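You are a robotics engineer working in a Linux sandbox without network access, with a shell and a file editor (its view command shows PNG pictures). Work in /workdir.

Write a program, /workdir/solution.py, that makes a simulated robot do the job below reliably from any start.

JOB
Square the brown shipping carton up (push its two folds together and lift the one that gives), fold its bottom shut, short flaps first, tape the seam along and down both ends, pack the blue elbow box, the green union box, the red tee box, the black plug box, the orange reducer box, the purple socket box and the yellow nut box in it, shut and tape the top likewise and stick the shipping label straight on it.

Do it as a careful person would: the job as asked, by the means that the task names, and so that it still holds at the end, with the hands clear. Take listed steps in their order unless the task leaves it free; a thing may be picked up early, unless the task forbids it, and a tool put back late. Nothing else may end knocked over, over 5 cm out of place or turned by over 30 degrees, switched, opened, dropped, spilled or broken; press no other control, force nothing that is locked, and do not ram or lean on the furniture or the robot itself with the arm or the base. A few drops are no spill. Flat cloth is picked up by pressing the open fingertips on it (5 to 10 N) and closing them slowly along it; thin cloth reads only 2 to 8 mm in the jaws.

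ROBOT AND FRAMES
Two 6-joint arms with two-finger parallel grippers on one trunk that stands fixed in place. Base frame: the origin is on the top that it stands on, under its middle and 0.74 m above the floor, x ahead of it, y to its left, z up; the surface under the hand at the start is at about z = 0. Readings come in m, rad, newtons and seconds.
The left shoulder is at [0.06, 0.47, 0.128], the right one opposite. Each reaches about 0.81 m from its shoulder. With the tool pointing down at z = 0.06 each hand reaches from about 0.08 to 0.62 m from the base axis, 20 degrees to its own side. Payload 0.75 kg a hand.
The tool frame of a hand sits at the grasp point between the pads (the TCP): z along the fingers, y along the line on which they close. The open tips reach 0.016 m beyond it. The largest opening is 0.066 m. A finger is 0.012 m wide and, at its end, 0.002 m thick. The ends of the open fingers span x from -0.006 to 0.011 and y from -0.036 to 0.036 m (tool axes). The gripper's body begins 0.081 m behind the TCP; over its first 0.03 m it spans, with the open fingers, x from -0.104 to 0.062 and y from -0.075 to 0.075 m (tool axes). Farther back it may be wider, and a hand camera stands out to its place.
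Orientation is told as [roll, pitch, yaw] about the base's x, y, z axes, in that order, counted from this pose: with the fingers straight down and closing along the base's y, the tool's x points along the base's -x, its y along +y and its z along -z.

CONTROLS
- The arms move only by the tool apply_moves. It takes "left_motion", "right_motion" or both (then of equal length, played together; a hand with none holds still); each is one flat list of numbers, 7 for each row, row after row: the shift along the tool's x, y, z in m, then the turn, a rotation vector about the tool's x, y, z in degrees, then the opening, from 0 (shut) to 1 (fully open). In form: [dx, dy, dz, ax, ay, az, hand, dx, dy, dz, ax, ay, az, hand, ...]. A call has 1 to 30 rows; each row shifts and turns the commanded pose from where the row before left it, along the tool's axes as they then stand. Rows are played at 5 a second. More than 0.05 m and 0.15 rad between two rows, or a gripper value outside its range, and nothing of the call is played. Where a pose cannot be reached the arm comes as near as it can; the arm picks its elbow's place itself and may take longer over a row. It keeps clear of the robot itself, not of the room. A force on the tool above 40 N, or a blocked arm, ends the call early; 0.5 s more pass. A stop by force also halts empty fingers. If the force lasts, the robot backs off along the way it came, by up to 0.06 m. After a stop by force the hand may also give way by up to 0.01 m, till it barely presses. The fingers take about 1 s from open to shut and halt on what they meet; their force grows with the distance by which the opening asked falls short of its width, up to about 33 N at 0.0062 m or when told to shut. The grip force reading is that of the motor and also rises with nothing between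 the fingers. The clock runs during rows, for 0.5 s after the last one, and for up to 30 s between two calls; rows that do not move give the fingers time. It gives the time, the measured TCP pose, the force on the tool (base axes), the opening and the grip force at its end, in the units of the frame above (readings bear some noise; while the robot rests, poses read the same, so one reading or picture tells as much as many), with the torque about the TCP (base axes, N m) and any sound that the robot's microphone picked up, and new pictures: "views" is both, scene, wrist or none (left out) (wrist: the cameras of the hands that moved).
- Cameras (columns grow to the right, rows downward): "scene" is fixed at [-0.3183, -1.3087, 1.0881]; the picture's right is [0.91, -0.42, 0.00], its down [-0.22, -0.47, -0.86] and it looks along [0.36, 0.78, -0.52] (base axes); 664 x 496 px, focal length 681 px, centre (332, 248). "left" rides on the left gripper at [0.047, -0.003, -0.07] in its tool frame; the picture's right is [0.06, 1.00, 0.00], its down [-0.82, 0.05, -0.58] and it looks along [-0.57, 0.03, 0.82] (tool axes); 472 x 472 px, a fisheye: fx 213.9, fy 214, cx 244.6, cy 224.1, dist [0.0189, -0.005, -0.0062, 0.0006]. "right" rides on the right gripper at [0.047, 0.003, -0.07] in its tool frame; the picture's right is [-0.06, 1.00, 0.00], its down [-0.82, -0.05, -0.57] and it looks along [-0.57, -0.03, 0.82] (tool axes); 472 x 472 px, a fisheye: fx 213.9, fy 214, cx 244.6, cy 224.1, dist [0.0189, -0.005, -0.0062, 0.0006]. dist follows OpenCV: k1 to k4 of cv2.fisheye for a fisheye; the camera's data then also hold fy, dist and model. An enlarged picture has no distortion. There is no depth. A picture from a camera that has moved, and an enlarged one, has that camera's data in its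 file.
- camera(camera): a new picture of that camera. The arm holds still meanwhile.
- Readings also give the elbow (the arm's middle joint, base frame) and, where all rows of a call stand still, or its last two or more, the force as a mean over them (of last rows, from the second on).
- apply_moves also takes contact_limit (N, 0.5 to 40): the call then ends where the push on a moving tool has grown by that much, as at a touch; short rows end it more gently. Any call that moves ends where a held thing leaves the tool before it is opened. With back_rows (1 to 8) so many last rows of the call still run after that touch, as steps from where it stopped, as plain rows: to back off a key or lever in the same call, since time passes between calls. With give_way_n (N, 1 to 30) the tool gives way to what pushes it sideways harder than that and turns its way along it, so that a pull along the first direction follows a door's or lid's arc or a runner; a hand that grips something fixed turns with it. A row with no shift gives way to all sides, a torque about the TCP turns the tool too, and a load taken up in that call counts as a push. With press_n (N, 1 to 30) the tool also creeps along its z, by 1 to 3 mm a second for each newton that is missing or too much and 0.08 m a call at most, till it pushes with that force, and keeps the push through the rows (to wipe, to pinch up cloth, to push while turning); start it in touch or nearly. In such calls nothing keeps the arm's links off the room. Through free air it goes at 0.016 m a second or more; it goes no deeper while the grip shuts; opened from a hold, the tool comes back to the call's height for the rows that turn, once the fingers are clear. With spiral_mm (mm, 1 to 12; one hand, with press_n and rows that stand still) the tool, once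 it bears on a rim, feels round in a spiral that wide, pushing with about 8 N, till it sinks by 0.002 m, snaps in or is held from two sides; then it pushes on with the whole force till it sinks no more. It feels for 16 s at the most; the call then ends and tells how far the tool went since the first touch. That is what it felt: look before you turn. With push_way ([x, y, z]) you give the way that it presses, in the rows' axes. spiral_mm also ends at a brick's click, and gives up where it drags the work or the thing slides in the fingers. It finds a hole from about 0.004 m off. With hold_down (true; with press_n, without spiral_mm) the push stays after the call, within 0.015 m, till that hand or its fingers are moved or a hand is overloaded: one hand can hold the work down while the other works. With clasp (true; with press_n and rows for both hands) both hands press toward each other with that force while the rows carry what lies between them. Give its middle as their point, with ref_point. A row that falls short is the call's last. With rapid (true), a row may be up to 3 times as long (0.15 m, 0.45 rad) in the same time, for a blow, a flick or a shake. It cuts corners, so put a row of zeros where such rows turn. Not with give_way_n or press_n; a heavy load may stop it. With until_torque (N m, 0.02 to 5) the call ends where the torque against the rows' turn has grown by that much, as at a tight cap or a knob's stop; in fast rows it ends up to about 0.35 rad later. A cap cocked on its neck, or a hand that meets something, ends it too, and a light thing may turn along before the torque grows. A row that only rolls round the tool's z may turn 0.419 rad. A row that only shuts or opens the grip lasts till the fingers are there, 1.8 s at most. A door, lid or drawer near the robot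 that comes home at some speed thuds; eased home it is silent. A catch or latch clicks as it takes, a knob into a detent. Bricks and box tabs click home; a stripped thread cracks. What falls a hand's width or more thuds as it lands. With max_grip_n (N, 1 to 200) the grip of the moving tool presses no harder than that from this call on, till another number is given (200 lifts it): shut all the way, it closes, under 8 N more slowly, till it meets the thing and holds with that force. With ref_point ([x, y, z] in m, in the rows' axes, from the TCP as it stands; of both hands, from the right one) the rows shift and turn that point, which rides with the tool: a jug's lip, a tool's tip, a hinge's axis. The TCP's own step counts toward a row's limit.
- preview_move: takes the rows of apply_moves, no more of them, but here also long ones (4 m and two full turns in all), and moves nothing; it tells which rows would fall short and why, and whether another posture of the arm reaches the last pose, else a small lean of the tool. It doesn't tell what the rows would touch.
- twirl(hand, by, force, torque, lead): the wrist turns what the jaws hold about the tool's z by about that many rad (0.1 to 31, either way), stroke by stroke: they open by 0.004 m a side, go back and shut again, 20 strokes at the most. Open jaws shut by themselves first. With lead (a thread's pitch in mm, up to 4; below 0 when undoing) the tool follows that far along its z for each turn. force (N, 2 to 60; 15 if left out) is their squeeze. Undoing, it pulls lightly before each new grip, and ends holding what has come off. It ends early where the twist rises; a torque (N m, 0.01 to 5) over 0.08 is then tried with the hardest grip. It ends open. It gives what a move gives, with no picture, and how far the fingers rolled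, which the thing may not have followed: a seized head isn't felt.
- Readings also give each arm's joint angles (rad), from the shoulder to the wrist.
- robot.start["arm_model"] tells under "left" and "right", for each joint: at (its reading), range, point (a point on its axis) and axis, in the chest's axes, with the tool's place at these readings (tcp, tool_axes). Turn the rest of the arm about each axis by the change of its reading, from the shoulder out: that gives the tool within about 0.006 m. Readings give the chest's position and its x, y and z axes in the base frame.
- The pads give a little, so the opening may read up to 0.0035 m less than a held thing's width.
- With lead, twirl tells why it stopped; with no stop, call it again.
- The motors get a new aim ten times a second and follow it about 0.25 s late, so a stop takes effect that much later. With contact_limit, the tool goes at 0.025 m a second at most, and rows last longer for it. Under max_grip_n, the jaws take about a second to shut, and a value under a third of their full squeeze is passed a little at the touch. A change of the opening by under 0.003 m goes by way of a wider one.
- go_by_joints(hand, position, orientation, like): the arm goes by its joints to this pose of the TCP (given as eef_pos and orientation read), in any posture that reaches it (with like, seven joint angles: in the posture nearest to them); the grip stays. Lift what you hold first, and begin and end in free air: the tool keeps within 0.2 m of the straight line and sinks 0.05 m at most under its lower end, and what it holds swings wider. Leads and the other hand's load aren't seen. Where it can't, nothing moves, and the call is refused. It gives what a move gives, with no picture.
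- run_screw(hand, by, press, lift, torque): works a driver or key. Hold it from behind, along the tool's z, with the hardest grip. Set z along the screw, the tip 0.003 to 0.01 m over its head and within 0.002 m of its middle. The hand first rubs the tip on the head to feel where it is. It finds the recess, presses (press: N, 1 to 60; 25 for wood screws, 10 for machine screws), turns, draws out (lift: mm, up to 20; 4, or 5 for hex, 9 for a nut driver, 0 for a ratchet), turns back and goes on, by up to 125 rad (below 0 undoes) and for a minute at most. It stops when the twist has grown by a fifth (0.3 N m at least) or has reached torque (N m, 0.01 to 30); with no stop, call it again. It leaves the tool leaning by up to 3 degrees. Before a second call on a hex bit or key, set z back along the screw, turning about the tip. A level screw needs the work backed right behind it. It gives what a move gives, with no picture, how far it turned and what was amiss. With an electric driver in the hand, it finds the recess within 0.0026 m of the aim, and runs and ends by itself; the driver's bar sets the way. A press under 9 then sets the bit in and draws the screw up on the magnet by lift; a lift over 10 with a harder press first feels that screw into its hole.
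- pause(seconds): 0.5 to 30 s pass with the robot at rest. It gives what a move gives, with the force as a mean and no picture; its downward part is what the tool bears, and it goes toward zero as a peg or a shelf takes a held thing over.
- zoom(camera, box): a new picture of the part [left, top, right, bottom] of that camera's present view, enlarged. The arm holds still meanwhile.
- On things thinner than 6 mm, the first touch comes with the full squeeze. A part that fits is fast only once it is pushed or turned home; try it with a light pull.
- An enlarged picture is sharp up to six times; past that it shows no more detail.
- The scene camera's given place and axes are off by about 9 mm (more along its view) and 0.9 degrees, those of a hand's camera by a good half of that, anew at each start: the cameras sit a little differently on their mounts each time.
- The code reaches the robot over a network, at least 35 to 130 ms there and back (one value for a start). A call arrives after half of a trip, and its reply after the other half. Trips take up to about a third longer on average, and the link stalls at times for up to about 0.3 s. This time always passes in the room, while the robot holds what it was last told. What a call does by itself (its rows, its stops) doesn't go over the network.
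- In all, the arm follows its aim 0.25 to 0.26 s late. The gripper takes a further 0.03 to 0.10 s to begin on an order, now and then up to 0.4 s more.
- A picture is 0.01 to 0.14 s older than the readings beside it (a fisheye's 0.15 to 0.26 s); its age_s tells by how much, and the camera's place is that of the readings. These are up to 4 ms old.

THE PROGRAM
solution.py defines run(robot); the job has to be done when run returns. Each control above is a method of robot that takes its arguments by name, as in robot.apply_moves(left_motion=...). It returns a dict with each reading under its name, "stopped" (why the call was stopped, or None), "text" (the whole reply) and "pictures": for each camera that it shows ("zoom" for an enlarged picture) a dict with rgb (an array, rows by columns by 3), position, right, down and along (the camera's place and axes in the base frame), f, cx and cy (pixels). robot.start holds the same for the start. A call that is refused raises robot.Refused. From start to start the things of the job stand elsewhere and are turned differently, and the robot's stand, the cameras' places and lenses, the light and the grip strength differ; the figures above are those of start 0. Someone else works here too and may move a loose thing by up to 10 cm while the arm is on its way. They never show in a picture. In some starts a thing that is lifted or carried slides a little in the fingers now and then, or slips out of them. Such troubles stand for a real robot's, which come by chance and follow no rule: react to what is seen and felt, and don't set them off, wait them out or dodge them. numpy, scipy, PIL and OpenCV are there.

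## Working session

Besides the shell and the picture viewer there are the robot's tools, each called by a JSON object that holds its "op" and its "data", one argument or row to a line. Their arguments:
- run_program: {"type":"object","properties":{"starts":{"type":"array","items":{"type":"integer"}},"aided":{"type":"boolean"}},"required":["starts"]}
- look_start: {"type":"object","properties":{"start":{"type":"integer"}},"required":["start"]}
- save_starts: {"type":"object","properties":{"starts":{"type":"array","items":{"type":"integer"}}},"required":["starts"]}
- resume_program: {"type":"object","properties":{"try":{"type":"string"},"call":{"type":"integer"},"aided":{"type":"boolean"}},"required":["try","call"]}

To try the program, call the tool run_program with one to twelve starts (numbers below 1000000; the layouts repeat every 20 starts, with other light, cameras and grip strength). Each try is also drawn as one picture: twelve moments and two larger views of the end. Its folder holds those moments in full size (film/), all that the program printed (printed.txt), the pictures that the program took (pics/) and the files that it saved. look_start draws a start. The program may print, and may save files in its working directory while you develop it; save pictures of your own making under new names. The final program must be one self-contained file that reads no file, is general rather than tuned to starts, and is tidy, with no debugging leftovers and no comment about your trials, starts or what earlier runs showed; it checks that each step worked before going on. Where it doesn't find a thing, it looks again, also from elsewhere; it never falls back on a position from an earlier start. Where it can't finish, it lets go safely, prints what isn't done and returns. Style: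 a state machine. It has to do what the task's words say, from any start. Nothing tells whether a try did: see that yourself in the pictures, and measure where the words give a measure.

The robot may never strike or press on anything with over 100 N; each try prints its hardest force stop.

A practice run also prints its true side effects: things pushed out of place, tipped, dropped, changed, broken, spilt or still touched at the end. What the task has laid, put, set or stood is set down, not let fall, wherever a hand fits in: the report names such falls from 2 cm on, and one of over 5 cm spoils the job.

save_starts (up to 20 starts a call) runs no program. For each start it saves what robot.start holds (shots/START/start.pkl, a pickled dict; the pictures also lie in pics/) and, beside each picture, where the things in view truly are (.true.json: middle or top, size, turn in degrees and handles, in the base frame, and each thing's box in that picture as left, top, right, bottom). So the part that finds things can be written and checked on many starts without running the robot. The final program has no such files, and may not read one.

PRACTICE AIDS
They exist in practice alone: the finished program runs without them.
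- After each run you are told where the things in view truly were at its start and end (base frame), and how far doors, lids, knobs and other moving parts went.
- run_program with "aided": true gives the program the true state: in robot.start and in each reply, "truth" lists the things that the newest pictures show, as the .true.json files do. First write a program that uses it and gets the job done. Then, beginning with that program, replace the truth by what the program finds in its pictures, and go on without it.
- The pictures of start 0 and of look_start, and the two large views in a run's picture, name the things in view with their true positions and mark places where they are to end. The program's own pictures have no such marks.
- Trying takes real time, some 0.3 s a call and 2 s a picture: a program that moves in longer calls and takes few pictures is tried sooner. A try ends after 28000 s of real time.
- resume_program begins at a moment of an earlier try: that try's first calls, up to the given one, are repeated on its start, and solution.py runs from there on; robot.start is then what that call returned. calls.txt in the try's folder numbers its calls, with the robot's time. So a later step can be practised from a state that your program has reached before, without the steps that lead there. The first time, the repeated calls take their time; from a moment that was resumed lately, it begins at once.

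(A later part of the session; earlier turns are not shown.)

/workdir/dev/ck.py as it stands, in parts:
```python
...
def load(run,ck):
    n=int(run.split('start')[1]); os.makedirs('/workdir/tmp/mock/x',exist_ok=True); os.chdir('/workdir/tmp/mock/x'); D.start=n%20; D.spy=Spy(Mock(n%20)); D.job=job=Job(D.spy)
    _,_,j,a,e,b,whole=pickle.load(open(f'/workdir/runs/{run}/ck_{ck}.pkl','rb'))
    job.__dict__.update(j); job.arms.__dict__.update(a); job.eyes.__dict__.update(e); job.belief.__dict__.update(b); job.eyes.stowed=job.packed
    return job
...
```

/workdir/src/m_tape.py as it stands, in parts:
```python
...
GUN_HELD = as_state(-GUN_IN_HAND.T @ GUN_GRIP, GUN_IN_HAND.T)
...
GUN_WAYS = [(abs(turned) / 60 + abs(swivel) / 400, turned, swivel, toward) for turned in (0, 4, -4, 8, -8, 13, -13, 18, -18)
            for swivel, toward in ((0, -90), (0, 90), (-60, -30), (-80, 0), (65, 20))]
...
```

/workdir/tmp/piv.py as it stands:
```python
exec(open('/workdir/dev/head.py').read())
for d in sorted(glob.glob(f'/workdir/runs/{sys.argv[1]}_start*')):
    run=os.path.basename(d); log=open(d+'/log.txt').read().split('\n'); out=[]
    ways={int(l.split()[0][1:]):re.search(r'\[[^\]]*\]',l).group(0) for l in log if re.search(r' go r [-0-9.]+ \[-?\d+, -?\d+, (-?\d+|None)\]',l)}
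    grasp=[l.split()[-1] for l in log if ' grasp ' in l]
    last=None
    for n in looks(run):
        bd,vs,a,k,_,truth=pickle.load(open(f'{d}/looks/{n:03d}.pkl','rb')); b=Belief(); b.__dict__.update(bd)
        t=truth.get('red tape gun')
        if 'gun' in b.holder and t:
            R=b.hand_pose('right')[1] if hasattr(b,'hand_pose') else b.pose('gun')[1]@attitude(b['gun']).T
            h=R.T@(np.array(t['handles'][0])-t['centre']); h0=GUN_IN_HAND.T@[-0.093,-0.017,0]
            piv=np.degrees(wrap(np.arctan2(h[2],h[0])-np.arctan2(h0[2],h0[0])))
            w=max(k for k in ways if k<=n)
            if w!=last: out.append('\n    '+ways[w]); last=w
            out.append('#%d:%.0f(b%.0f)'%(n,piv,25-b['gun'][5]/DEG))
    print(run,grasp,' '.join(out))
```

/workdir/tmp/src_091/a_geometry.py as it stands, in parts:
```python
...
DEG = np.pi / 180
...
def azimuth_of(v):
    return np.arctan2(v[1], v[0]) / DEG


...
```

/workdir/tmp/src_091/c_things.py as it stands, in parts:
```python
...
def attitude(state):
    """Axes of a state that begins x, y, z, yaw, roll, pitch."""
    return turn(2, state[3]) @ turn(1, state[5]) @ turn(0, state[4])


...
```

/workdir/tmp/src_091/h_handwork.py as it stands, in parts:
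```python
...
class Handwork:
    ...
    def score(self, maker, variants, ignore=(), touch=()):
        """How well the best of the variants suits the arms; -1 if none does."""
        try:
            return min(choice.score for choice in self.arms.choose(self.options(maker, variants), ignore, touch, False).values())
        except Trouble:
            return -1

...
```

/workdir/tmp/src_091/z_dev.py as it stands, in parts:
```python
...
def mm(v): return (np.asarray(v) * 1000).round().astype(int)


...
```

```bash
cd /workdir; cat dev/ck.py tmp/g1.py; cat src/z_dev.py
```

```text
exec(open('/workdir/dev/mocklib.py').read())
def load(run,ck):
    n=int(run.split('start')[1]); os.makedirs('/workdir/tmp/mock/x',exist_ok=True); os.chdir('/workdir/tmp/mock/x'); D.start=n%20; D.spy=Spy(Mock(n%20)); D.job=job=Job(D.spy)
    _,_,j,a,e,b,whole=pickle.load(open(f'/workdir/runs/{run}/ck_{ck}.pkl','rb'))
    job.__dict__.update(j); job.arms.__dict__.update(a); job.eyes.__dict__.update(e); job.belief.__dict__.update(b); job.eyes.stowed=job.packed
    return job
def detail(j,h,poses,ignore=(),touch=()):
    a=j.arms; room=Room(a,h,ignore,touch,other=False); out=[]
    for path in a.postures_for(h,Pose(np.array([p.p for p in poses]),np.array([p.R for p in poses]))):
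        q=path-j.belief[h][OFFSET]; op=np.array([p.opening or 0 for p in poses]); op=np.maximum(op,a.width(h)) if j.belief.held_by(h) else op
        g=room.gaps(path,op,on_bench=True); jm=joint_margin(q)
        out.append('jm%.2f@%d el%.2f tq%.1f wr%.2f dq%.1f gap%.3f@%d'%(jm.min(),jm.argmin(),q[:,2].min(),gravity_torques(h,q,0.35)[:,1].max(),np.abs(path[:,4]).min(),np.abs(np.diff(path,axis=0)).max(initial=0),g.min(),g.argmin()))
    return out
exec(open('/workdir/dev/ck.py').read())
print(GUN_HELD[:3],GUN_HELD[3:]/DEG)
for run,ck in (('091_start46','284_return_gun'),('091_start41','333_return_gun')):
    j=load(run,ck); b=j.belief; print(run,b['gun'][:3],b['gun'][3:]/DEG,'home',j.gun_home[0],azimuth_of(j.gun_home[1][:,0]),'walls',j.arms.walls,'feeder',b['feeder'][:4])
    ways = GUN_WAYS + [(1 + abs(turned) / 60, turned, 0, None) for turned in (0, 8, -8, 18, -18)]
    for c,poses,v in j.options(j.gun_return,{'right':ways})['right']:
        if v[0] in (0,18,-18): print(v,' | '.join(d for d in detail(j,'right',poses,touch=['gun']) if float(d[2:d.index('@')])>-0.5))


# ================================================================ development hooks (not in the final program)
import json, os, pickle, re, time, traceback, copyreg
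from scipy.optimize import least_squares
np.set_printoptions(precision=3, suppress=True, linewidth=250)
PRE = 'brown shipping carton'


class Spy:
    def __init__(s, robot):
        s.r = robot; s.start = robot.start; s.Refused = robot.Refused; s.truth = {}; s.base = 0; s.t = robot.start.get('time_s', 0); s.n = 0; s.note(robot.start); s.pics = 0
    def note(s, r):
        for t in r.get('truth') or []: s.truth[t['name']] = dict(t, n=s.n)
        s.t = r.get('time_s', s.t)
    def __getattr__(s, k):
        f = getattr(s.r, k)
        def g(**a):
            s.n += 1
            try: r = f(**a)
            except s.Refused as e: say('REFUSED', k, str(e)[:200]); raise
            if k == 'apply_moves' and D.job and type(s.r).__name__ != 'Mock':
                with open('ft.txt', 'a') as ft:
                    for h in HANDS:
                        if h + '_motion' in a: print(s.n, int(h == 'right'), D.job.belief.load[h], *read_joints(r, h), *D.job.arms.way[h].round(2), *r[h + '_contact_force'], *r[h + '_ft_torque'], file=ft)
            s.note(r); s.pics += k in ('camera', 'zoom')
            extra = [l for l in (r.get('text') or '').split('\n') if l and not l.startswith(('left', 'right', 'chest', 'time', 'stops so far', 'hardest press'))] if k not in ('camera', 'zoom') else []
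            if r.get('stopped') or extra: say('   ', k, 'STOP' if r.get('stopped') else '', r.get('stopped') or '', ' / '.join(extra)[:260])
            return r
        return g


class D:
    spy = job = log = None; cfg = {}; looks = 0; start = 0


def say(*a):
    if D.log is None: return
    print('#%d t%.0f' % (D.spy.n, D.spy.t), *a, file=D.log, flush=True)


def mm(v): return (np.asarray(v) * 1000).round().astype(int)


def true_name(n):
    if n in BOXES: return next((k for k in D.spy.truth if k.startswith(n) and k.endswith('box')), None)
    return {'gun': 'red tape gun', 'feeder': 'label feeder', 'label': 'shipping label'}.get(n)


def carton_truth(since):
    T = {n: t for n, t in D.spy.truth.items() if n.startswith(PRE) and t['n'] >= since}; a = None; fl = []
    for n, t in sorted(T.items()):
        if n.endswith('wall'): a = 180 - t['now'] if 'back' in n else t['now']
        if n.endswith('flap') and abs(t['now']) > 1.5: fl.append('%s%s%d' % (n[22], n.split()[4][0].upper(), round(t['now'])))
    c = T.get(PRE); w = {n.split()[3]: np.array(t['centre']) for n, t in T.items() if n.endswith('wall')}
    if c: w['front'] = np.array(c['centre'])
    mid = (w['front'] + w['back']) / 2 if 'front' in w and 'back' in w else (w['left'] + w['right']) / 2 if 'left' in w and 'right' in w else None
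    return 'TRUE %s yaw%s tilt%s a%s %s' % (None if mid is None else mm(mid), c and c['yaw'], c and c['tilt'], a and round(a), ' '.join(fl))


def carton_text(b):
    c = b['carton']; return 'carton %s %s sk%.0f up%s' % (mm(c[:3]), (c[3:6] / DEG).round().astype(int), c[6] / DEG, (c[7:11] / DEG).round().astype(int))


def draw(view, match, path):
    im = np.clip(view.rgb * 205, 0, 255).astype('u1'); k = 0
    for o in getattr(match, 'outlines', []):
        n = len(o.point)
        if o.view is view:
            for u, a, c in zip(view.pixels(o.point), match.matched[k:k + n], match.counted[k:k + n]):
                cv2.circle(im, tuple((u * 16).astype(int)), 17, (0, 255, 0) if a else (255, 0, 0) if c else (255, 0, 255), -1, cv2.LINE_AA, 4)
        k += n
    cv2.putText(im, os.path.basename(path)[:-4], (4, 16), 0, 0.55, (255, 255, 0), 2)
    cv2.imwrite(path, im[..., ::-1], [cv2.IMWRITE_JPEG_QUALITY, 88])


def wrap_method(cls, name, after=None, before=None):
    f = getattr(cls, name)
    def g(self, *a, **k):
        ctx = before(self, *a, **k) if before else None
        r = f(self, *a, **k)
        if after: after(self, r, ctx, *a, **k)
        return r
    setattr(cls, name, g)


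def before_study(e, views, *a, **k):
    D.looks += 1
    if D.cfg.get('save', 1):
        os.makedirs('looks', exist_ok=True)
        pickle.dump((e.belief.__dict__, [(v.camera, v.packed, v.balls, v.white) for v in views], a, k, (e.tumbled, e.unsure, e.doubts, e.stowed, e.floors), D.spy.truth), open('looks/%03d.pkl' % D.spy.n, 'wb'))
    return time.process_time()


def after_study(e, m, t0, views, *a, **k):
    b = e.belief; since = D.spy.n - len(views) + 1; out = []
    for n in b.things():
        s, g = m.tally(n)
        if s >= 8 or g >= 8:
            t = D.spy.truth.get(true_name(n)); err = ''
            if t and t['n'] >= since and n != 'feeder':
                d = b.pose(n)[0] - t['centre']
                if norm(d) > 0.012 or n in b.holder: err = str(mm(d)).replace(' ', ',').replace(',,', ',').replace(',,', ',')
            if err or g < 0.7 * s or n == 'carton': out.append('%s %d/%d%s' % (n[:3] if n in THINGS else n[0] + 'f', g, s, err))
    say('look', ''.join(v.camera[0] for v in views), '%.1fs' % (time.process_time() - t0), ' '.join(out), 'UNSURE %s' % sorted(e.unsure) if e.unsure else '')
    if m.tally('carton')[0] > 40 and D.job.state not in ('survey', 'pack') and len(views) > 1: say('     ', carton_text(b), '|', carton_truth(since))
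    if D.cfg.get('save', 1):
        for v in views: draw(v, m, 'looks/%03d_%s.jpg' % (D.spy.n, v.camera[0]))


def after_view(e, v, ctx, camera, picture):
    v.packed = dict(picture, rgb=cv2.imencode('.png', picture['rgb'], [cv2.IMWRITE_PNG_COMPRESSION, 1])[1])


def roller_text():
    t = D.spy.truth.get('red tape gun'); b = D.job.belief
    if D.job.state != 'tape' or not t or t['n'] < D.spy.n or 'gun' not in b.holder: return ''
    Gexp = b.pose('gun')[1]; h = np.array(t['handles'][0]) - t['centre']
    def res(w):
        G = rot(w) @ Gexp
        return [*((G @ [-0.093, -0.017, 0] - h) / 0.0005), (np.degrees(np.arccos(G[2, 2])) - t['tilt']) / 0.3, (np.abs(G[2]) @ t['size'] - (t['foot_top_z'][1] - t['foot_top_z'][0])) / 0.0005, *(w / 0.3), w @ Gexp[:, 0] / 0.02]
    G = rot(least_squares(res, np.zeros(3)).x) @ Gexp; P = t['centre'] + G @ ROLLER
    w = {n.split()[3]: np.array(x['centre']) for n, x in D.spy.truth.items() if n.endswith('wall') and x['n'] >= D.spy.n}; c = D.spy.truth.get(PRE)
    if c and c['n'] >= D.spy.n: w['front'] = np.array(c['centre'])
    mid = (w['front'] + w['back']) / 2 if 'front' in w and 'back' in w else (w['left'] + w['right']) / 2 if 'left' in w and 'right' in w else b['carton'][:3]
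    R = turn(2, b['carton'][3]); return 'roller%s rot%s' % (mm((P - mid) @ R - 0.0527 * Z), (rotvec(R.T @ G @ GUN_UPRIGHT.T) / DEG).round().astype(int))


def after_follow(a, r, ctx, *args, **k):
    hs = [h for h in HANDS if h in k]
    say('  ', getattr(D, 'stage', ''), roller_text(), ' '.join('%s%s w%.0f' % (h[0], mm(a.held_back(h)), a.width(h) * 1000) for h in hs), carton_truth(D.spy.n) if D.cfg.get('truth') else '')


def script_run(self, *names, _run=Script.run, **k):
    for n in names:
        D.stage = n; _run(self, n, **k); D.stage = ''
        if n in D.cfg.get('snap', ()): snap(n)


def snap(tag, camera='scene', at=None, radius=0.22):
    e = D.job.eyes; v = e.close_up(D.job.belief.pose('carton')[0] + 0.03 * Z if at is None else at, radius, camera); os.makedirs('looks', exist_ok=True)
    draw(v, None, 'looks/%03d_%s.jpg' % (D.spy.n, tag.replace(' ', '_'))); say('      snap', tag, carton_truth(D.spy.n))


def job_step(self, _step=Job.step):
    say('=====', self.state, 'cpu %.0f pics %d real %.0f' % (time.process_time(), D.spy.pics, time.time() - D.t0))
    if self.state in D.cfg.get('stop', ()): self.state = 'done'; return
    _step(self)
    checkpoint(self)


def checkpoint(job):
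    own = lambda o: {k: v for k, v in o.__dict__.items() if k not in ('robot', 'belief', 'arms', 'eyes', 'whole', 'keep_out')}
    whole = {c: (v.packed, v.white) for c, v in job.eyes.whole.items()}
    pickle.dump((D.spy.n, D.spy.t, own(job), own(job.arms), own(job.eyes), job.belief.__dict__, whole), open('ck_%03d_%s.pkl' % (D.spy.n, job.state), 'wb'))


def migrate(job):
    b = job.belief
    if len(b['label']) == 6: del b.slot['label']; b.set('label', np.zeros(9), np.zeros(9)); b.absent.add('label')
    job.open_steps = [s + ' straight and flat' * (s == 'stick the label on') for s in job.open_steps]
    if job.eyes.sealed: b['carton'][7:11] = 89.5 * DEG; job.eyes.doubts = []


def unpack(p): return dict(p, rgb=cv2.imdecode(p['rgb'], 1))


def run(robot):
    m = re.search(r'start(\d+)', os.getcwd()); D.start = int(m.group(1)) if m else getattr(robot, 'number', 0); D.t0 = time.time()
    D.cfg = json.load(open('/workdir/tmp/cfg.json')); D.log = open('log.txt', 'w'); D.spy = spy = Spy(robot)
    if not hasattr(D, 'wrapped'):
        D.wrapped = 1
        if type(robot).__name__ != 'Mock': wrap_method(Eyes, 'study', after_study, before_study); wrap_method(Eyes, 'view', after_view)
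        wrap_method(Eyes, 'seek', lambda e, r, c, n, v: r and say('   found', n, mm(e.belief[n][:3]), (e.belief[n][3:6] / DEG).round()))
        wrap_method(Arms, 'follow', after_follow)
        wrap_method(Labelling, 'label_faults', lambda j, r, *a: say('   label', np.round(r, 4), j.belief['label'], D.spy.truth.get('shipping label')))
        wrap_method(Taping, 'pick_gun', lambda j, *a: say('   grasp', j.arms.reply.get('right_grasp_force')))
        wrap_method(Taping, 'tape_cover', lambda j, r, *a: say('   cover', np.round(r, 2)))
        wrap_method(Handwork, 'go', before=lambda j, ch: say('  go', ' '.join('%s %.2f %s q%s' % (h[0], c.score, str([np.round(x, 2).tolist() if isinstance(x, (float, np.ndarray)) else x for x in c.option[2]]) if len(c.option) > 2 else '', c.start.round(1)) for h, c in ch.items())))
        wrap_method(Job, 'after', before=lambda j, t: say('TROUBLE', ' < '.join('%s:%d' % (f.name, f.lineno) for f in traceback.extract_tb(__import__('sys').exc_info()[2])[::-1] if f.name not in ('g', 'step')), '::', __import__('sys').exc_info()[1]))
        wrap_method(Surveying, 'find_side_wall', lambda j, *a: say('   wall', j.arms.walls))
        wrap_method(Turning, 'choose_place', lambda j, r, c, jobs, up, *a: say('   place', jobs, r, [float(round(j.ease(x, r, up), 2)) for x in jobs], '%.1fs' % (time.process_time() - c)), lambda *a: time.process_time())
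        wrap_method(Squaring, 'flat_place', lambda j, r, c: say('   flat place', place_of(j.belief['carton']), r))
        Script.run = script_run; Job.step = job_step
        exec(open('/workdir/dev/extra.py').read(), globals())
    resumed = robot.start.get('time_s', 1) > 0
    if resumed:
        spy.n, spy.t, j, a, e, b, whole = pickle.load(open('/workdir/tmp/resume_%d.pkl' % D.start, 'rb')); spy.start = a['reply']
    D.job = job = Job(spy)
    if resumed:
        job.__dict__.update(j); job.arms.__dict__.update(a); job.eyes.__dict__.update(e); job.belief.__dict__.update(b); migrate(job); job.failures.clear(); job.rounds = collections.Counter(); job.eyes.__dict__.setdefault('sealed', False); job.eyes.stowed = job.packed
        for c, (p, w) in whole.items():
            v = job.eyes.whole[c] = View(unpack(p), c, job.belief, np.zeros((0, 4)), w); v.packed = p
            if c != 'scene': v.in_tool = CAMERA_AXES[c]
        job.state = D.cfg.get('state', job.state)
    try: job.run()
    except Exception as x: say('CRASH', repr(x)[:200], ' < '.join('%s:%s:%d' % (os.path.basename(f.filename)[:3], f.name, f.lineno) for f in traceback.extract_tb(x.__traceback__)[::-1])); print('CRASH', repr(x)[:200])
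    say('END cpu %.0f pics %d real %.0f' % (time.process_time(), spy.pics, time.time() - D.t0), dict(job.failures))
```

```bash
cd /workdir; python3 tmp/piv.py 091 2>&1 | cut -c1-220 | head -80; ls runs | tail -30
```

```text
091_start40 ['31.0', '30.9'] 
    [-18, 0, -90] #279:1(b0) #286:3(b1) 
    [0, 0, 90] #303:8(b3) #305:8(b7) 
    [-18, 0, -90] #551:1(b0) #558:3(b0) 
    [0, 0, 90] #575:11(b4) #577:11(b10)
091_start41 ['22.0'] 
    [18, 0, -90] #332:46(b0)
091_start42 ['26.3', '26.9', '26.9', '27.1'] 
    [13, 0, -90] #249:27(b0) 
    [0, 0, -90] #255:27(b26) 
    [13, 0, -90] #290:2(b0) #297:5(b1) 
    [4, 0, -90] #314:17(b7) #317:17(b16) 
    [8, 0, -90] #562:14(b0) #567:16(b13) 
    [0, 0, -90] #603:3(b0) #610:6(b2) 
    [13, 0, -90] #627:13(b6)
091_start43 ['27.5', '27.3'] 
    [18, 65, 20] #238:10(b0) #242:9(b8) #249:13(b8) 
    [-18, 0, 90] #266:12(b12) #268:12(b11) 
    [-4, -60, -30] #615:1(b0) #622:6(b-0) 
    [-18, -60, -30] #638:21(b6) 
    [-18, 0, 90] #640:21(b20) #645:30(b20) 
    [13, 0, -90] #647:29(b29) #653:38(b29) 
    [8, 0, -90] #655:38(b38) #658:38(b38) #660:38(b38)
091_start44 ['26.3', '26.3'] 
    [-18, -60, -30] #170:2(b0) #177:4(b1) 
    [-18, -60, -30] #193:10(b5) 
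    [-4, -80, 0] #226:1(b0) #233:4(b0) 
    [-18, -60, -30] #251:9(b4)
091_start45 ['32.8', '33.0', '32.9', '33.0'] 
    [18, 0, -90] #301:4(b0) #308:6(b4) 
    [18, 0, -90] #325:12(b7) #327:12(b12) 
    [0, 0, -90] #624:4(b0) #631:8(b2) 
    [18, 0, -90] #648:11(b7) #650:11(b10) 
    [0, 0, -90] #682:3(b0) #689:7(b1) 
    [18, 0, -90] #706:12(b7) 
    [0, 0, -90] #738:1(b0) #745:5(b-0) 
    [18, 0, -90] #762:11(b5) #764:11(b11)
091_start46 ['25.4'] 
    [-8, 0, 90] #257:7(b0) #265:8(b6) 
    [-18, 0, 90] #282:20(b8) #284:20(b19)
091_start48 ['26.2'] 
    [-18, -60, -30] #255:7(b0) #263:10(b7) 
    [-13, -60, -30] #279:18(b10) #281:18(b19)
091_start49 ['32.8', '33.1', '33.1'] 
    [-4, 0, 90] #239:7(b0) #246:8(b6) 
    [-4, 0, 90] #263:14(b9) #265:14(b14) 
    [-18, 0, -90] #518:1(b0) #525:5(b0) 
    [-4, 0, 90] #542:2(b5) #544:2(b2) 
    [-18, 0, -90] #576:3(b0) #583:8(b3) 
    [-8, 0, 90] #600:15(b9) #602:15(b14)
091_start51 [] 
091_start58 ['33.5', '33.4'] 
    [-18, -60, -30] #275:1(b0) #282:4(b-0) 
    [-4, -80, 0] #298:7(b3) 
    [-8, -60, -30] #551:1(b0) #558:4(b-0) 
    [-8, -80, 0] #574:8(b2)
091_start59 ['32.5', '33.1'] 
    [13, 65, 20] #222:5(b0) #229:7(b4) 
    [18, 65, 20] #246:8(b7) #248:8(b8) 
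    [0, 65, 20] #521:1(b0) #528:7(b0) 
    [18, 65, 20] #544:13(b7)
084_start21
084_start22
084_start23
084_start30
084_start31
084_start32
084_start33
084_start34
084_start35
084_start38
084_start39
085_start38
086_start38
087_start38
088_start38
089_start38
090_start38
091_start40
091_start41
091_start42
091_start43
091_start44
091_start45
091_start46
091_start48
091_start49
091_start51
091_start58
091_start59
mock_start16
```

```bash
cd /workdir; cat dev/mocklib.py; cat src/b_arm.py | sed -n 1,118p; cat mk.sh build.sh
```

```text
"""kinematic mock: python3 dev/mock2.py start..."""
import sys,os,glob,json,pickle
os.environ['OPENBLAS_NUM_THREADS']='1'
for _f in sorted(glob.glob('/workdir/src/[a-z]_*.py')): exec(compile(open(_f).read(),_f,'exec'))
class Refused(Exception): pass
class Mock:
    mock=1; Refused=Refused
    def __init__(s,n):
        s.number=n; s.start=pickle.load(open(f'/workdir/shots/{n}/start.pkl','rb')); s.q={h:read_joints(s.start,h) for h in HANDS}; s.cmd={h:read_pose(s.start,h) for h in HANDS}; s.o={h:0.066 for h in HANDS}; s.t=0
    def reply(s):
        r={'stopped':None,'text':'heard: rip snap' if D.job.state=='tape' else '','time_s':s.t}
        for h in HANDS:
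            q=D.job.arms.aim[h]; p,R=forward(h,q); st=as_state(p,R@FINGERS_DOWN); w=s.o[h]; fn=[f.name for f in traceback.extract_stack()]
            if w<0.001:
                held=D.job.belief.held_by(h)
                w=0.04 if held in BOXES or 'pick_box' in fn and h=='left' else 0 if held=='label' else 0.022 if held=='gun' or 'pick_gun' in fn and h=='right' else 0.003 if 'stand_up' in fn else 0
            r.update({h+'_eef_pos':p,h+'_orientation':st[[4,5,3]],h+'_width':w,h+'_contact_force':[0,-25,0],h+'_joint angles':np.insert(q*([-1,1,1,-1,1,-1] if h=='left' else 1),2,0)})
        return r
    def apply_moves(s,**k):
        for h in HANDS:
            if h+'_motion' in k:
                m=np.reshape(k[h+'_motion'],(-1,7)); assert len(m)<=30 and np.linalg.norm(m[:,:3],axis=1).max()<=0.05 and np.linalg.norm(m[:,3:6],axis=1).max()*DEG<=0.15; s.o[h]=m[-1,6]*0.066; n=len(m)
        s.t+=n*0.2+0.6; return s.reply()
    def pause(s,seconds): s.t+=seconds; return s.reply()
    def go_by_joints(s,**k): return s.reply()
class Yes(Match):
    def confirms(s,*a,**k): return True
    def tally(s,*a,**k): return 100,100
def mstudy(s,views,**k): D.spy.pics+=len(views); s.unsure.clear(); return Yes()
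def msurvey(j):
    n=D.start; T={}; rng=np.random.default_rng(n+100*int(os.environ.get('MSEED',0))); b=j.belief
    for f in glob.glob(f'/workdir/shots/{n}/pics/*.true.json'): T.update({t['name']:t for t in json.load(open(f))['things']})
    for h in HANDS: b[h][:]=rng.normal(size=30)*ARM_SPREAD*0.8
    L=T['shipping label']; y=L['yaw']; b.set('feeder',[*(np.array(L['centre'])+0.026*heading(y+90))[:2],0.0365,y*DEG,0,0],JUST_FOUND)
    g=T.get('red tape gun',dict(centre=[0.4,-0.45,0.029],yaw=rng.uniform(-13,22))); b.set('gun',[*g['centre'],g['yaw']*DEG,0,0],JUST_FOUND)
    c=T[PRE]; m=np.array(c['centre'])+0.075*heading(c['yaw']); b.set('carton',lying_carton(m,c['yaw']*DEG,2*DEG),np.full(15,0.001))
    far=placed(rim(0.37,0.254,0),place_of(b['carton']))[:,0].max(); b.set('leaflet',[max(0.47,far+0.015,*[t['centre'][0]+0.05 for n_,t in T.items() if n_.endswith('box') and t['centre'][1]<0.25]),0.03,0,0,0,30*DEG],JUST_FOUND)
    for k,name in enumerate(BOXES):
        t=next((t for n_,t in T.items() if n_.startswith(name) and n_.endswith('box')),None)
        if t: b.set(name,[*t['centre'],t['yaw']*DEG,0,0],JUST_FOUND)
    for name in BOXES:
        if name not in b:
            b.set(name,[0.1,0.25,0.018,1,0,0],JUST_FOUND); b[name][[0,1,3]]=j.free_spots(name,[plot(BENCH_MIDDLE,0,0.1,0.1)])[0]*[1,1,DEG]
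    j.arms.walls[1]=[.63,.585,.635,.585,.585,.635,.635,.635,.605,.635,.635,.585,.635,.635,.635,.585,.685,.628,.635,.585][n]-0.002
    j.rest(*HANDS)
snap=lambda *a,**k:None
Eyes.look=Eyes.close_up=lambda s,*a,**k:None; Eyes.study=mstudy; Job.survey=msurvey; Job.label_on_feeder=lambda *a:False; Handwork.bear_down=lambda *a,**k:None
exec(open('/workdir/dev/mock_extra.py').read())

def setup(n,place=(0.33,0,-62),upright=False,upper=(0,0,0,0)):
    os.makedirs('/workdir/tmp/mock/x',exist_ok=True); os.chdir('/workdir/tmp/mock/x'); D.start=n; D.spy=Spy(Mock(n)); D.job=j=Job(D.spy); msurvey(j); b=j.belief
    for h in HANDS: b[h][:]=0
    b.absent.update(BOXES); j.goal_place=np.array(place,float)
    b.set('carton',np.r_[place[:2],ON_BOTTOM if upright else ON_FLAPS,place[2]*DEG,0,0,88*DEG,np.array(upper)*DEG,np.full(4,90*DEG*upright)],np.full(15,1e-3)); return j
def why(j,h,stages,ignore=(),touch=('carton',)):
    a=j.arms; names=[(n,k) for n,ps in stages.items() for k in range(len(ps))]; poses=[p for ps in stages.values() for p in ps]; room=Room(a,h,ignore,touch,other=False); out=[]
    for q in a.postures_for(h,poses[0]):
        path=[q]
        for p in poses[1:]:
            path.append(a.solve(h,p,path[-1]))
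            if path[-1] is None: break
        if path[-1] is None: out.append('lost@%s%d'%names[len(path)-1]); continue
        P=np.array(path); m=np.minimum(P-JOINT_LOW,JOINT_HIGH-P); m[:,2]=np.minimum(m[:,2],P[:,2]-0.3); m=np.column_stack([m,np.abs(P[:,4])-0.06]); i,k=np.unravel_index(m.argmin(),m.shape)
        g=room.gaps(P,np.array([p.opening or 0 for p in poses]),True); out.append('m%.2f j%d@%s%d g%d@%s%d'%(m.min(),k,*names[i],g.min()*1000,*names[g.argmin()]))
    return ' | '.join(out) or 'out of reach'
def loadck(run,name):
    n=int(run.split('start')[1]); f=sorted(glob.glob(f'/workdir/runs/{run}/ck_*{name}*.pkl'))[0]
    os.makedirs('/workdir/tmp/mock/x',exist_ok=True); os.chdir('/workdir/tmp/mock/x'); D.start=n; D.spy=Spy(Mock(n%20)); D.job=job=Job(D.spy)
    _,_,j,a,e,b,whole=pickle.load(open(f,'rb')); job.__dict__.update(j); job.arms.__dict__.update(a); job.eyes.__dict__.update(e); job.belief.__dict__.update(b); job.eyes.stowed=job.packed
    return job
def show(j):
    for n in j.belief.things():
        if n in THINGS: print(n,mm(j.belief.pose(n)[0]),(j.belief[n][3:6]/DEG).round(),end='; ')
    print('walls',j.arms.walls)
Taping.tape_cover=lambda s,v:[1,1,1]
def worst(j,h,q,opening,ignore=(),touch=('carton',)):
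    room=Room(j.arms,h,ignore,touch,other=False); b=j.belief
    names=['base']*(6+len(POLE))+['keep']*len(j.arms.keep_out)+[(n,i) for n in b.things() if n not in b.holder and n not in ignore for i in range(len(MODELS[n].solids)) if (n,i) not in ignore]
    balls=room.balls(q,opening); c,r=balls[...,:3],balls[...,3]
    g=distance_outside(np.abs(c@room.axes-room.origins).reshape(*r.shape,-1,3)-room.halves)-r[...,None]; g[:,:UPPER_BALLS,:3]=1; g[:,FINGERS,room.touched]=g[:,LOAD,room.touched]=1
    i,k,s=np.unravel_index(g.argmin(),g.shape); return 'pose%d ball%d %s %d'%(i,k,names[s],g.min()*1000)
def why2(j,h,stages,ignore=(),touch=('carton',)):
    a=j.arms; names=[(n,k) for n,ps in stages.items() for k in range(len(ps))]; poses=[p for ps in stages.values() for p in ps]; room=Room(a,h,ignore,touch,other=False); out=[]
    op=np.array([p.opening or 0 for p in poses]); op=np.maximum(op,a.width(h)) if j.belief.held_by(h) else op
    for P in a.postures_for(h,Pose(np.array([p.p for p in poses]),np.array([p.R for p in poses]))):
        m=np.minimum(P-JOINT_LOW,JOINT_HIGH-P); m[:,2]=np.minimum(m[:,2],P[:,2]-0.3); m=np.column_stack([m,np.abs(P[:,4])-0.06]); i,k=np.unravel_index(m.argmin(),m.shape)
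        g=room.gaps(P,op,True); out.append('m%.2f j%d@%s%d step%.1f g%d@%s%d (%s)'%(m.min(),k,*names[i],np.abs(np.diff(P,axis=0)).max(),g.min()*1000,*names[g.argmin()],worst(j,h,P,op,ignore,touch)))
    return ' | '.join(out) or 'out of reach '+str([names[k] for k,p in enumerate(poses) if not a.postures_for(h,p)])
# ---------------------------------------------------------------- arm model

ELBOW_AT = np.array([0.0596, 0.0, 0.3])
UPPER_ARM, FOREARM, HAND_LENGTH = norm(ELBOW_AT), 0.3, 0.1997
ELBOW_BEND = np.arctan2(ELBOW_AT[0], ELBOW_AT[2])
JOINT_AXES = (2, 1, 1, 2, 1, 2)
JOINT_LOW = np.array([-3.054, -1.815, 0.035, -3.054, -1.832, -3.054])
JOINT_HIGH = np.array([3.054, 1.2217, 3.106, 3.054, 2.199, 3.054])
SHOULDER_TORQUE = 10.95
SHOULDER = {h: np.array([0.06, 0.47 * SIDE[h], 0.128]) for h in HANDS}
FINGERS_DOWN = np.diag([-1.0, 1.0, -1.0])
FINGERS_LEVEL = frame(X, Y)
HALF_ROLL = np.diag([-1.0, -1.0, 1.0])
TIP = 0.016
FULL_OPENING = 0.066


def links(hand, q):
    """Elbow, wrist, TCP and the frame after each joint, for one posture or an array of them."""
    q = np.asarray(q, float)
    frames = [turn(2, q[..., 0])]
    for j in range(1, 6):
        frames.append(frames[-1] @ turn(JOINT_AXES[j], q[..., j]))
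    elbow = SHOULDER[hand] + frames[1] @ ELBOW_AT
    wrist = elbow + FOREARM * frames[2][..., 2]
    return elbow, wrist, wrist + HAND_LENGTH * frames[5][..., 2], frames


def forward(hand, q):
    _, _, tcp, frames = links(hand, q)
    return tcp, frames[5]


def postures(hand, p, R):
    """The two postures (wrist bent either way) that give a TCP pose, or each of an array of poses; none if out of reach."""
    x, y, z = (p - HAND_LENGTH * R[..., 2] - SHOULDER[hand]).T
    out = np.hypot(x, y)
    dist = np.hypot(out, z)
    if not 0.08 < dist.min() <= dist.max() < UPPER_ARM + FOREARM:
        return []
    bend = np.arccos((dist ** 2 - UPPER_ARM ** 2 - FOREARM ** 2) / (2 * UPPER_ARM * FOREARM))
    lift = np.arctan2(out, z) - ELBOW_BEND - np.arctan2(FOREARM * np.sin(bend), UPPER_ARM + FOREARM * np.cos(bend))
    arm = [np.arctan2(y, x), lift, bend + ELBOW_BEND]
    M = (turn(1, -lift - arm[2]) @ turn(2, -arm[0]) @ R).T
    a, b, c = np.arctan2(M[2, 1], M[2, 0]), np.arccos(np.clip(M[2, 2], -1, 1)), np.arctan2(M[1, 2], -M[0, 2])
    return [np.array(arm + [a, b, c]).T, np.array(arm + [wrap(a + np.pi), -b, wrap(c + np.pi)]).T]


def inverse(hand, p, R, near):
    return min(postures(hand, p, R), key=lambda q: np.abs(q - near).sum(), default=None)


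def joint_margin(q):
    return np.minimum(q - JOINT_LOW, JOINT_HIGH - q).min(axis=-1)


def gravity_torques(hand, q, load=0.0):
    elbow, wrist, tcp, frames = links(hand, q)
    R, shoulder = frames[5], SHOULDER[hand]
    masses = [(0.8, (shoulder + elbow) / 2, 1), (0.7, (elbow + wrist) / 2, 2),
              (0.9, wrist + R @ [-0.01, 0, 0.08], 5), (load, tcp + R @ [0.07, 0, -0.03], 5)]
    torques = np.zeros(np.shape(q))
    for j, pivot in enumerate((shoulder, shoulder, elbow, wrist, wrist, wrist)):
        moment = sum(mass * (centre - pivot) for mass, centre, last in masses if last >= j)
        axis = frames[j][..., JOINT_AXES[j]]
        torques[..., j] = 9.81 * (moment[..., 0] * axis[..., 1] - moment[..., 1] * axis[..., 0])
    return torques


def joint_lag(torques, way):
    """How far the joints come to rest from their aim, by load and last direction of travel."""
    t = torques
    rising = np.array([-4, -4.3 + t[1], -6.5 + 0.83 * t[2], -5, -5.5 + 6 * t[4], -4.5])
    falling = np.array([4, 11.1 + 4.7 * t[1], 1.2 + 3.8 * t[2], 5, 5.8 + 6 * t[4], 4.2])
    return (rising * (1 + way) + falling * (1 - way)) / 2000


FINGER_BALLS = np.array([[0.004, 0.002, 0.010, 0.006], [0.004, 0.007, -0.008, 0.011],
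                         [0.004, 0.015, -0.032, 0.018], [0.004, 0.021, -0.06, 0.023]])
BODY_BALLS = np.array([[0, 0.055, -0.1, 0.021], [0, -0.055, -0.1, 0.021], [0, 0.02, -0.104, 0.025],
                       [0, -0.02, -0.104, 0.025], [0.044, 0, -0.088, 0.019], [-0.045, 0, -0.11, 0.027],
                       [-0.079, 0, -0.108, 0.026], [0, 0, -0.148, 0.037]])
UPPER_BALLS, ARM_BALLS, FINGERS, LOAD = 3, 10, slice(10, 18), slice(26, None)


def arm_balls(hand, q, opening, carried=()):
    """Balls (x, y, z, radius) that cover an arm, its hand and what it holds, for an array of postures."""
    elbow, wrist, tcp, frames = links(hand, np.atleast_2d(q))
    own = np.vstack([FINGER_BALLS, FINGER_BALLS * [1, -1, 1, 1], BODY_BALLS, *carried])
    apart = np.outer(np.r_[[0.5] * 4, [-0.5] * 4, np.zeros(len(own) - 8)], Y)
    local = own[:, :3] + np.reshape(opening, (-1, 1, 1)) * apart
    centres = [SHOULDER[hand] + t * frames[1][..., 2] for t in (0.09, 0.16, 0.23)]
    centres += [elbow + frames[1] @ [-0.04, side, 0] for side in (-0.022, 0.022)]
    centres += [elbow + t * (wrist - elbow) for t in np.linspace(0.12, 1, 5)]
    centres = np.concatenate([np.stack(centres, axis=1), tcp[:, None] + local @ frames[5].transpose(0, 2, 1)], axis=1)
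    radii = np.r_[0.03, 0.028, 0.028, 0.04, 0.04, 0.04, 0.033, 0.033, 0.036, 0.04, own[:, 3]]
    return np.concatenate([centres, np.broadcast_to(radii[:, None], centres.shape[:2] + (1,))], axis=2)


def ball_gaps(a, b):
    """Least gap between two sets of balls, per posture."""
    gaps = np.linalg.norm(a[:, :, None, :3] - b[:, None, :, :3], axis=3) - a[:, :, None, 3] - b[:, None, :, 3]
    return gaps.min(axis=(1, 2))


def read_pose(reply, hand):
    roll, pitch, yaw = reply[hand + "_orientation"]
    R = turn(2, yaw) @ turn(1, pitch) @ turn(0, roll) @ FINGERS_DOWN
    return np.array(reply[hand + "_eef_pos"], float), R


def read_joints(reply, hand):
    q = np.array(reply[hand + "_joint angles"], float)[[0, 1, 3, 4, 5, 6]]
    if hand == "left":
        q[[0, 3, 5]] *= -1
    return q


#!/bin/bash
# mk.sh tries : dev build with fewer tries
cd /workdir; ./build.sh dev >/dev/null; sed -i "s/TRIES = [0-9]*/TRIES = ${1:-2}/" solution.py; date
#!/bin/bash
# build.sh [dev]
cd /workdir
if [ "$1" = dev ]; then (echo "import os; os.environ['OPENBLAS_NUM_THREADS']='1'"; cat src/[a-z]_*.py) > solution.py; else cat src/[a-y]_*.py > solution.py; fi
python3 -m py_compile solution.py && wc -l solution.py
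```

```bash
cd /workdir; cat > tmp/g2.py <<'E'
exec(open('/workdir/dev/ck.py').read())
print(mm(GUN_HELD[:3]),GUN_HELD[3:]/DEG)
for f in sorted(glob.glob('/workdir/runs/0[89][14]_start*/ck_*_return_gun.pkl')):
    run,ck=f.split('/')[-2],f.split('/')[-1][3:-4]
    try: j=load(run,ck)
    except Exception as e: print(run,ck,e); continue
    b=j.belief
    if 'gun' not in b.holder: continue
    s=b['gun']; R=attitude(s); grip=-R.T@s[:3]
    ways = GUN_WAYS + [(1 + abs(turned) / 60, turned, 0, None) for turned in (0, 8, -8, 18, -18)]
    print(run,ck,'grip in gun',mm(grip),'pivot %.0f'%(25-s[5]/DEG),'home',mm(j.gun_home[0]),'%.0f'%azimuth_of(j.gun_home[1][:,0]),'feeder',mm(b['feeder'][:2]),'score %.2f'%j.score(j.gun_return,{'right':ways},touch=['gun']))
E
python3 tmp/g2.py
```

```text
[ 47 -17 -27] [  0. 180.  25.]
084_start20 322_return_gun grip in gun [-49 -17   2] pivot 1 home [ 388 -391   29] -13 feeder [ 298 -220] score 0.21
084_start20 573_return_gun grip in gun [-51 -17   3] pivot 1 home [ 388 -391   29] -13 feeder [ 299 -218] score 0.18
084_start22 281_return_gun grip in gun [-52 -16   1] pivot 1 home [ 340 -433   30] 21 feeder [ 369 -226] score 0.71
084_start22 560_return_gun grip in gun [-57 -17   4] pivot 0 home [ 340 -433   30] 21 feeder [ 368 -225] score 0.71
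084_start23 307_return_gun grip in gun [-53 -17   0] pivot 1 home [ 469 -448   29] 5 feeder [ 253 -275] score 0.13
084_start23 636_return_gun grip in gun [-60 -18   3] pivot 0 home [ 469 -448   29] 5 feeder [ 254 -274] score 0.18
084_start23 639_return_gun grip in gun [-60 -18   3] pivot 0 home [ 469 -448   29] 5 feeder [ 254 -274] score 0.19
084_start23 642_return_gun grip in gun [-60 -18   3] pivot 0 home [ 469 -448   29] 5 feeder [ 254 -274] score 0.19
084_start23 646_return_gun grip in gun [-60 -18   3] pivot 0 home [ 469 -448   29] 5 feeder [ 254 -274] score 0.19
084_start30 240_return_gun grip in gun [-56 -17   1] pivot 4 home [ 366 -424   28] 5 feeder [ 268 -230] score 0.41
084_start30 499_return_gun grip in gun [-55 -17   2] pivot 1 home [ 366 -424   28] 5 feeder [ 270 -228] score 0.35
084_start31 260_return_gun grip in gun [-51 -17   0] pivot 3 home [ 457 -485   30] 1 feeder [ 398 -280] score 0.41
084_start31 515_return_gun grip in gun [-51 -17   2] pivot 2 home [ 457 -485   30] 1 feeder [ 397 -278] score 0.39
084_start31 518_return_gun grip in gun [-51 -17   2] pivot 2 home [ 457 -485   30] 1 feeder [ 397 -278] score 0.38
084_start31 572_return_gun grip in gun [-51 -17   1] pivot 2 home [ 457 -485   30] 1 feeder [ 397 -278] score 0.37
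084_start31 575_return_gun grip in gun [-51 -17   1] pivot 2 home [ 457 -485   30] 1 feeder [ 397 -278] score 0.36
084_start31 579_return_gun grip in gun [-51 -17   1] pivot 2 home [ 457 -485   30] 1 feeder [ 397 -278] score 0.36
084_start32 237_return_gun grip in gun [-53 -16   2] pivot -0 home [ 328 -407   29] 11 feeder [ 332 -237] score 0.34
084_start32 541_return_gun grip in gun [-55 -17   3] pivot -1 home [ 328 -407   29] 11 feeder [ 333 -234] score 0.35
084_start32 544_return_gun grip in gun [-55 -17   3] pivot -1 home [ 328 -407   29] 11 feeder [ 333 -234] score 0.35
084_start32 547_return_gun grip in gun [-55 -17   3] pivot -1 home [ 328 -407   29] 11 feeder [ 333 -234] score 0.34
084_start32 550_return_gun grip in gun [-55 -17   3] pivot -1 home [ 328 -407   29] 11 feeder [ 333 -234] score 0.34
084_start33 246_return_gun grip in gun [-58 -16  -1] pivot 1 home [ 506 -305   29] 0 feeder [ 246 -229] score 0.16
084_start33 527_return_gun grip in gun [-58 -17  -2] pivot 0 home [ 506 -305   29] 0 feeder [ 247 -227] score 0.13
084_start34 295_return_gun grip in gun [-53 -16   2] pivot 2 home [ 342 -411   30] 2 feeder [ 367 -233] score 0.11
084_start34 551_return_gun grip in gun [-52 -17   0] pivot -0 home [ 342 -411   30] 2 feeder [ 366 -231] score 0.10
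084_start35 198_return_gun grip in gun [-57 -17  -1] pivot 2 home [ 453 -482   28] 13 feeder [ 348 -276] score 0.56
084_start38 286_return_gun grip in gun [-54 -17   2] pivot 5 home [ 471 -436   29] -6 feeder [ 361 -224] score 0.40
084_start38 549_return_gun grip in gun [-56 -17   2] pivot 4 home [ 471 -436   29] -6 feeder [ 362 -222] score 0.53
084_start38 598_return_gun grip in gun [-55 -17   1] pivot 4 home [ 471 -436   29] -6 feeder [ 362 -221] score 0.50
084_start38 648_return_gun grip in gun [-57 -17   1] pivot 7 home [ 471 -436   29] -6 feeder [ 362 -221] score 0.51
084_start39 224_return_gun grip in gun [-58 -17   0] pivot 7 home [ 465 -373   29] 20 feeder [ 199 -284] score 0.45
084_start39 610_return_gun grip in gun [-57 -18   1] pivot 1 home [ 465 -373   29] 20 feeder [ 201 -281] score 0.07
084_start39 612_return_gun grip in gun [-57 -18   1] pivot 1 home [ 465 -373   29] 20 feeder [ 201 -281] score 0.07
084_start39 615_return_gun grip in gun [-57 -18   1] pivot 1 home [ 465 -373   29] 20 feeder [ 201 -281] score 0.07
084_start39 618_return_gun grip in gun [-57 -18   1] pivot 1 home [ 465 -373   29] 20 feeder [ 201 -281] score 0.07
091_start40 298_return_gun grip in gun [-63 -17  -4] pivot 3 home [ 391 -390   28] -13 feeder [ 301 -219] score 0.18
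091_start40 570_return_gun grip in gun [-62 -17  -3] pivot 4 home [ 391 -390   28] -13 feeder [ 302 -218] score 0.17
091_start41 333_return_gun grip in gun [-64 -16  -4] pivot 45 home [ 347 -466   29] -5 feeder [ 322 -285] score -1.00
091_start41 334_return_gun grip in gun [-64 -16  -4] pivot 45 home [ 347 -466   29] -5 feeder [ 322 -285] score -1.00
091_start41 335_return_gun grip in gun [-64 -16  -4] pivot 45 home [ 347 -466   29] -5 feeder [ 322 -285] score -1.00
091_start41 336_return_gun grip in gun [-64 -16  -4] pivot 45 home [ 347 -466   29] -5 feeder [ 322 -285] score -1.00
091_start41 337_return_gun grip in gun [-64 -16  -4] pivot 45 home [ 347 -466   29] -5 feeder [ 322 -285] score -1.00
091_start42 250_return_gun grip in gun [-58 -18  -2] pivot 26 home [ 340 -434   30] 21 feeder [ 369 -226] score 0.87
091_start42 309_return_gun grip in gun [-57 -18  -5] pivot 7 home [ 340 -434   30] 21 feeder [ 369 -226] score 0.78
091_start42 562_return_gun grip in gun [-56 -17  -2] pivot 13 home [ 340 -434   30] 21 feeder [ 371 -224] score 0.80
091_start42 622_return_gun grip in gun [-55 -17  -1] pivot 6 home [ 340 -434   30] 21 feeder [ 371 -224] score 0.71
091_start43 261_return_gun grip in gun [-60 -14  -7] pivot 12 home [ 471 -450   29] 4 feeder [ 255 -277] score 0.43
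091_start43 634_return_gun grip in gun [-63 -17  -1] pivot 6 home [ 471 -450   29] 4 feeder [ 256 -275] score 0.47
091_start44 189_return_gun grip in gun [-62 -17  -3] pivot 5 home [ 372 -472   28] -8 feeder [ 123 -255] score 0.48
091_start44 245_return_gun grip in gun [-61 -17  -2] pivot 4 home [ 372 -472   28] -8 feeder [ 124 -254] score 0.47
091_start45 320_return_gun grip in gun [-57 -17  -1] pivot 7 home [ 358 -437   29] 7 feeder [ 354 -252] score 0.63
091_start45 643_return_gun grip in gun [-54 -17   0] pivot 7 home [ 358 -437   29] 7 feeder [ 355 -249] score 0.62
091_start45 701_return_gun grip in gun [-55 -17  -1] pivot 7 home [ 358 -437   29] 7 feeder [ 355 -249] score 0.62
091_start45 757_return_gun grip in gun [-58 -17  -3] pivot 5 home [ 358 -437   29] 7 feeder [ 355 -249] score 0.62
091_start46 277_return_gun grip in gun [-65 -17  -1] pivot 8 home [ 363 -389   29] 1 feeder [ 266 -239] score 0.02
091_start46 284_return_gun grip in gun [-67 -16   2] pivot 19 home [ 363 -389   29] 1 feeder [ 266 -240] score -1.00
091_start48 275_return_gun grip in gun [-68 -17  -3] pivot 10 home [ 479 -430   29] -10 feeder [ 299 -226] score 0.58
091_start49 258_return_gun grip in gun [-59 -17   1] pivot 9 home [ 368 -444   29] -8 feeder [ 290 -232] score 0.59
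091_start49 537_return_gun grip in gun [-61 -18  -1] pivot 5 home [ 368 -444   29] -8 feeder [ 290 -228] score 0.48
091_start49 595_return_gun grip in gun [-66 -17  -2] pivot 9 home [ 368 -444   29] -8 feeder [ 290 -228] score 0.51
091_start58 294_return_gun grip in gun [-62 -18  -3] pivot 3 home [ 469 -434   29] -6 feeder [ 360 -223] score 0.37
091_start58 570_return_gun grip in gun [-58 -17  -2] pivot 2 home [ 469 -434   29] -6 feeder [ 358 -221] score 0.46
091_start59 241_return_gun grip in gun [-58 -17  -5] pivot 7 home [ 463 -369   29] 20 feeder [ 197 -282] score 0.45
091_start59 540_return_gun grip in gun [-56 -17  -1] pivot 7 home [ 463 -369   29] 20 feeder [ 196 -283] score 0.45
```

```bash
cd /workdir; diff tmp/src_084/m_tape.py src/m_tape.py; ls tmp/p15*.py; python3 tmp/piv.py 084 2>&1 | cut -c1-160 | head -70
```

```text
3c3
< GUN_GRIP, GUN_OPENING, HANDLE = np.array([-0.053, -0.017, 0]), 0.046, 0.024
---
> GUN_GRIP, GUN_OPENING, HANDLE = np.array([-0.054, -0.017, -0.005]), 0.046, 0.024
105c105,106
<         def at(s, z, tilt=0, twist=0, w=0.0):
---
>         def at(s, z, tilt=0, twist=0):
>             w = 0.002 + 0.005 * ramp(s, -0.08, -0.13)
110,117c111,115
<         def on_seam(s, tilt=0):
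<             return at(s, -0.01, tilt, w=-0.012)
< 
<         return {"hover": [at(0.17, 0.06)], "hold": [], "lower": [at(0.15, 0, 4), at(0.141, -0.052, 8)],
<                 "touch": [at(0.12, -0.052, 8)], "stick": [at(0.12, -0.052, 8, twist), at(0.12, -0.049, 8, twist)],
<                 "climb": [at(0.12, -0.048, 8, twist + 3), at(0.12, -0.011, 8, twist + 3), at(0.114, 0.014, 3)],
<                 "edge": [at(0.096, 0.015), on_seam(0.093), on_seam(0.075)], "aside": [],
<                 "along": [on_seam(-0.08)], "anchor": [], "over": [on_seam(-0.105, 12), on_seam(-0.12, 18)],
---
>         return {"hover": [at(0.17, 0.06)], "hold": [], "lower": [at(0.15, 0, 6), at(0.141, -0.052, 14)],
>                 "touch": [at(0.12, -0.052, 14)], "stick": [at(0.12, -0.052, 14, twist), at(0.12, -0.049, 14, twist)],
>                 "climb": [at(0.12, -0.048, 14, twist + 2), at(0.12, -0.013, 14, twist + 5), at(0.114, 0.014, 5)],
>                 "edge": [at(0.096, 0.015), at(0.093, -0.012), at(0.075, -0.012)], "aside": [],
>                 "along": [at(-0.08, -0.012)], "anchor": [], "over": [at(-0.103, -0.012, 12), at(-0.118, -0.012, 18)],
119c117
<                 "meet": [at(-0.14, -0.011, 52), at(-0.122, -0.014, 52)],
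---
>                 "meet": [at(-0.134, -0.011, 49), at(-0.122, -0.014, 52)],
121c119
<                 "off": [at(-0.134, -0.03, 52, -twist / 2)],
---
>                 "off": [at(-0.132, -0.03, 47, -twist / 2)],
169c167
<         script.run("climb", "edge", step=0.008)
---
>         script.run("climb", step=0.008)
170a169,172
>         self.doubt_gun(6)
>         self.glance("gun", ["right"])
>         script.stages["right"] = self.gun_stroke(twist)
>         script.run("edge", step=0.008)
tmp/p150.py
tmp/p151.py
tmp/p152.py
tmp/p153.py
tmp/p154.py
tmp/p155.py
tmp/p156.py
tmp/p157.py
tmp/p158.py
084_start20 [] 
    [-18, 0, -90] #305:2(b0) 
    [-18, 0, -90] #326:2(b1) 
    [-8, 0, -90] #556:2(b0) 
    [-18, 0, -90] #576:3(b1)
084_start21 [] 
084_start22 [] 
    [13, 0, -90] #264:1(b0) 
    [13, 0, -90] #286:8(b1) #288:8(b7) 
    [0, 0, -90] #543:1(b0) 
    [13, 0, -90] #565:6(b0) #567:6(b5)
084_start23 [] 
    [18, 65, 20] #290:2(b0) 
    [-18, -60, -30] #311:-8(b1) #313:-8(b6) 
    [-18, -60, -30] #331:2(b0) #333:2(b1) 
    [-8, -60, -30] #622:3(b0) 
    [-18, 0, 90] #656:10(b0) #662:13(b10) #664:14(b13)
084_start30 [] 
    [-13, 0, 90] #223:4(b0) 
    [-13, 0, 90] #245:13(b4) #248:13(b12) 
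    [0, 0, 90] #482:3(b0) 
    [-13, 0, 90] #504:17(b1) #507:17(b15)
084_start31 [] 
    [13, 65, 20] #242:3(b0) 
    [4, 0, -90] #265:8(b3) 
    [8, 65, 20] #497:3(b0) 
    [8, 0, -90] #525:18(b2) #528:17(b17) #530:17(b17) 
    [4, 65, 20] #554:2(b0)
084_start32 [] 
    [18, 0, -90] #220:0(b0) 
    [18, 0, -90] #242:4(b-0) #244:4(b4) 
    [0, 0, -90] #527:0(b0)
084_start33 [] 
    [-4, -60, -30] #229:2(b0) 
    [-18, -60, -30] #250:5(b1) #252:6(b6) 
    [0, -60, -30] #510:2(b0) 
    [-18, -60, -30] #531:9(b0) 
    [-18, -60, -30] #533:8(b9) #536:9(b9) #538:9(b9)
084_start34 [] 
    [-18, 0, 90] #278:2(b0) 
    [18, 0, -90] #300:5(b2) #302:6(b5) 
    [8, 0, -90] #534:0(b0) 
    [18, 0, -90] #556:6(b-0) #558:6(b5)
084_start35 [] 
    [18, 0, 90] #181:3(b0) 
    [18, 0, 90] #202:8(b2)
084_start38 [] 
    [-18, -60, -30] #267:6(b0) 
    [-8, -80, 0] #290:9(b5) 
    [-4, -60, -30] #537:5(b0) 
    [-4, 0, 90] #556:14(b4) #562:18(b15) 
    [-8, -60, -30] #586:4(b0) 
    [-4, 0, 90] #603:15(b4) #609:21(b15) #611:21(b21) 
    [-8, -60, -30] #636:8(b0) 
    [-4, 0, 90] #652:18(b7) #656:22(b18) 
    [-8, -60, -30] #681:6(b0) 
    [-8, -80, 0] #697:14(b5) 
    [-4, 0, 90] #699:14(b15) #706:82(b15)
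084_start39 [] 
    [13, 65, 20] #207:8(b0) 
    [13, 0, -90] #229:16(b7) #235:21(b16) #237:20(b17) 
    [0, 65, 20] #596:2(b0)
```

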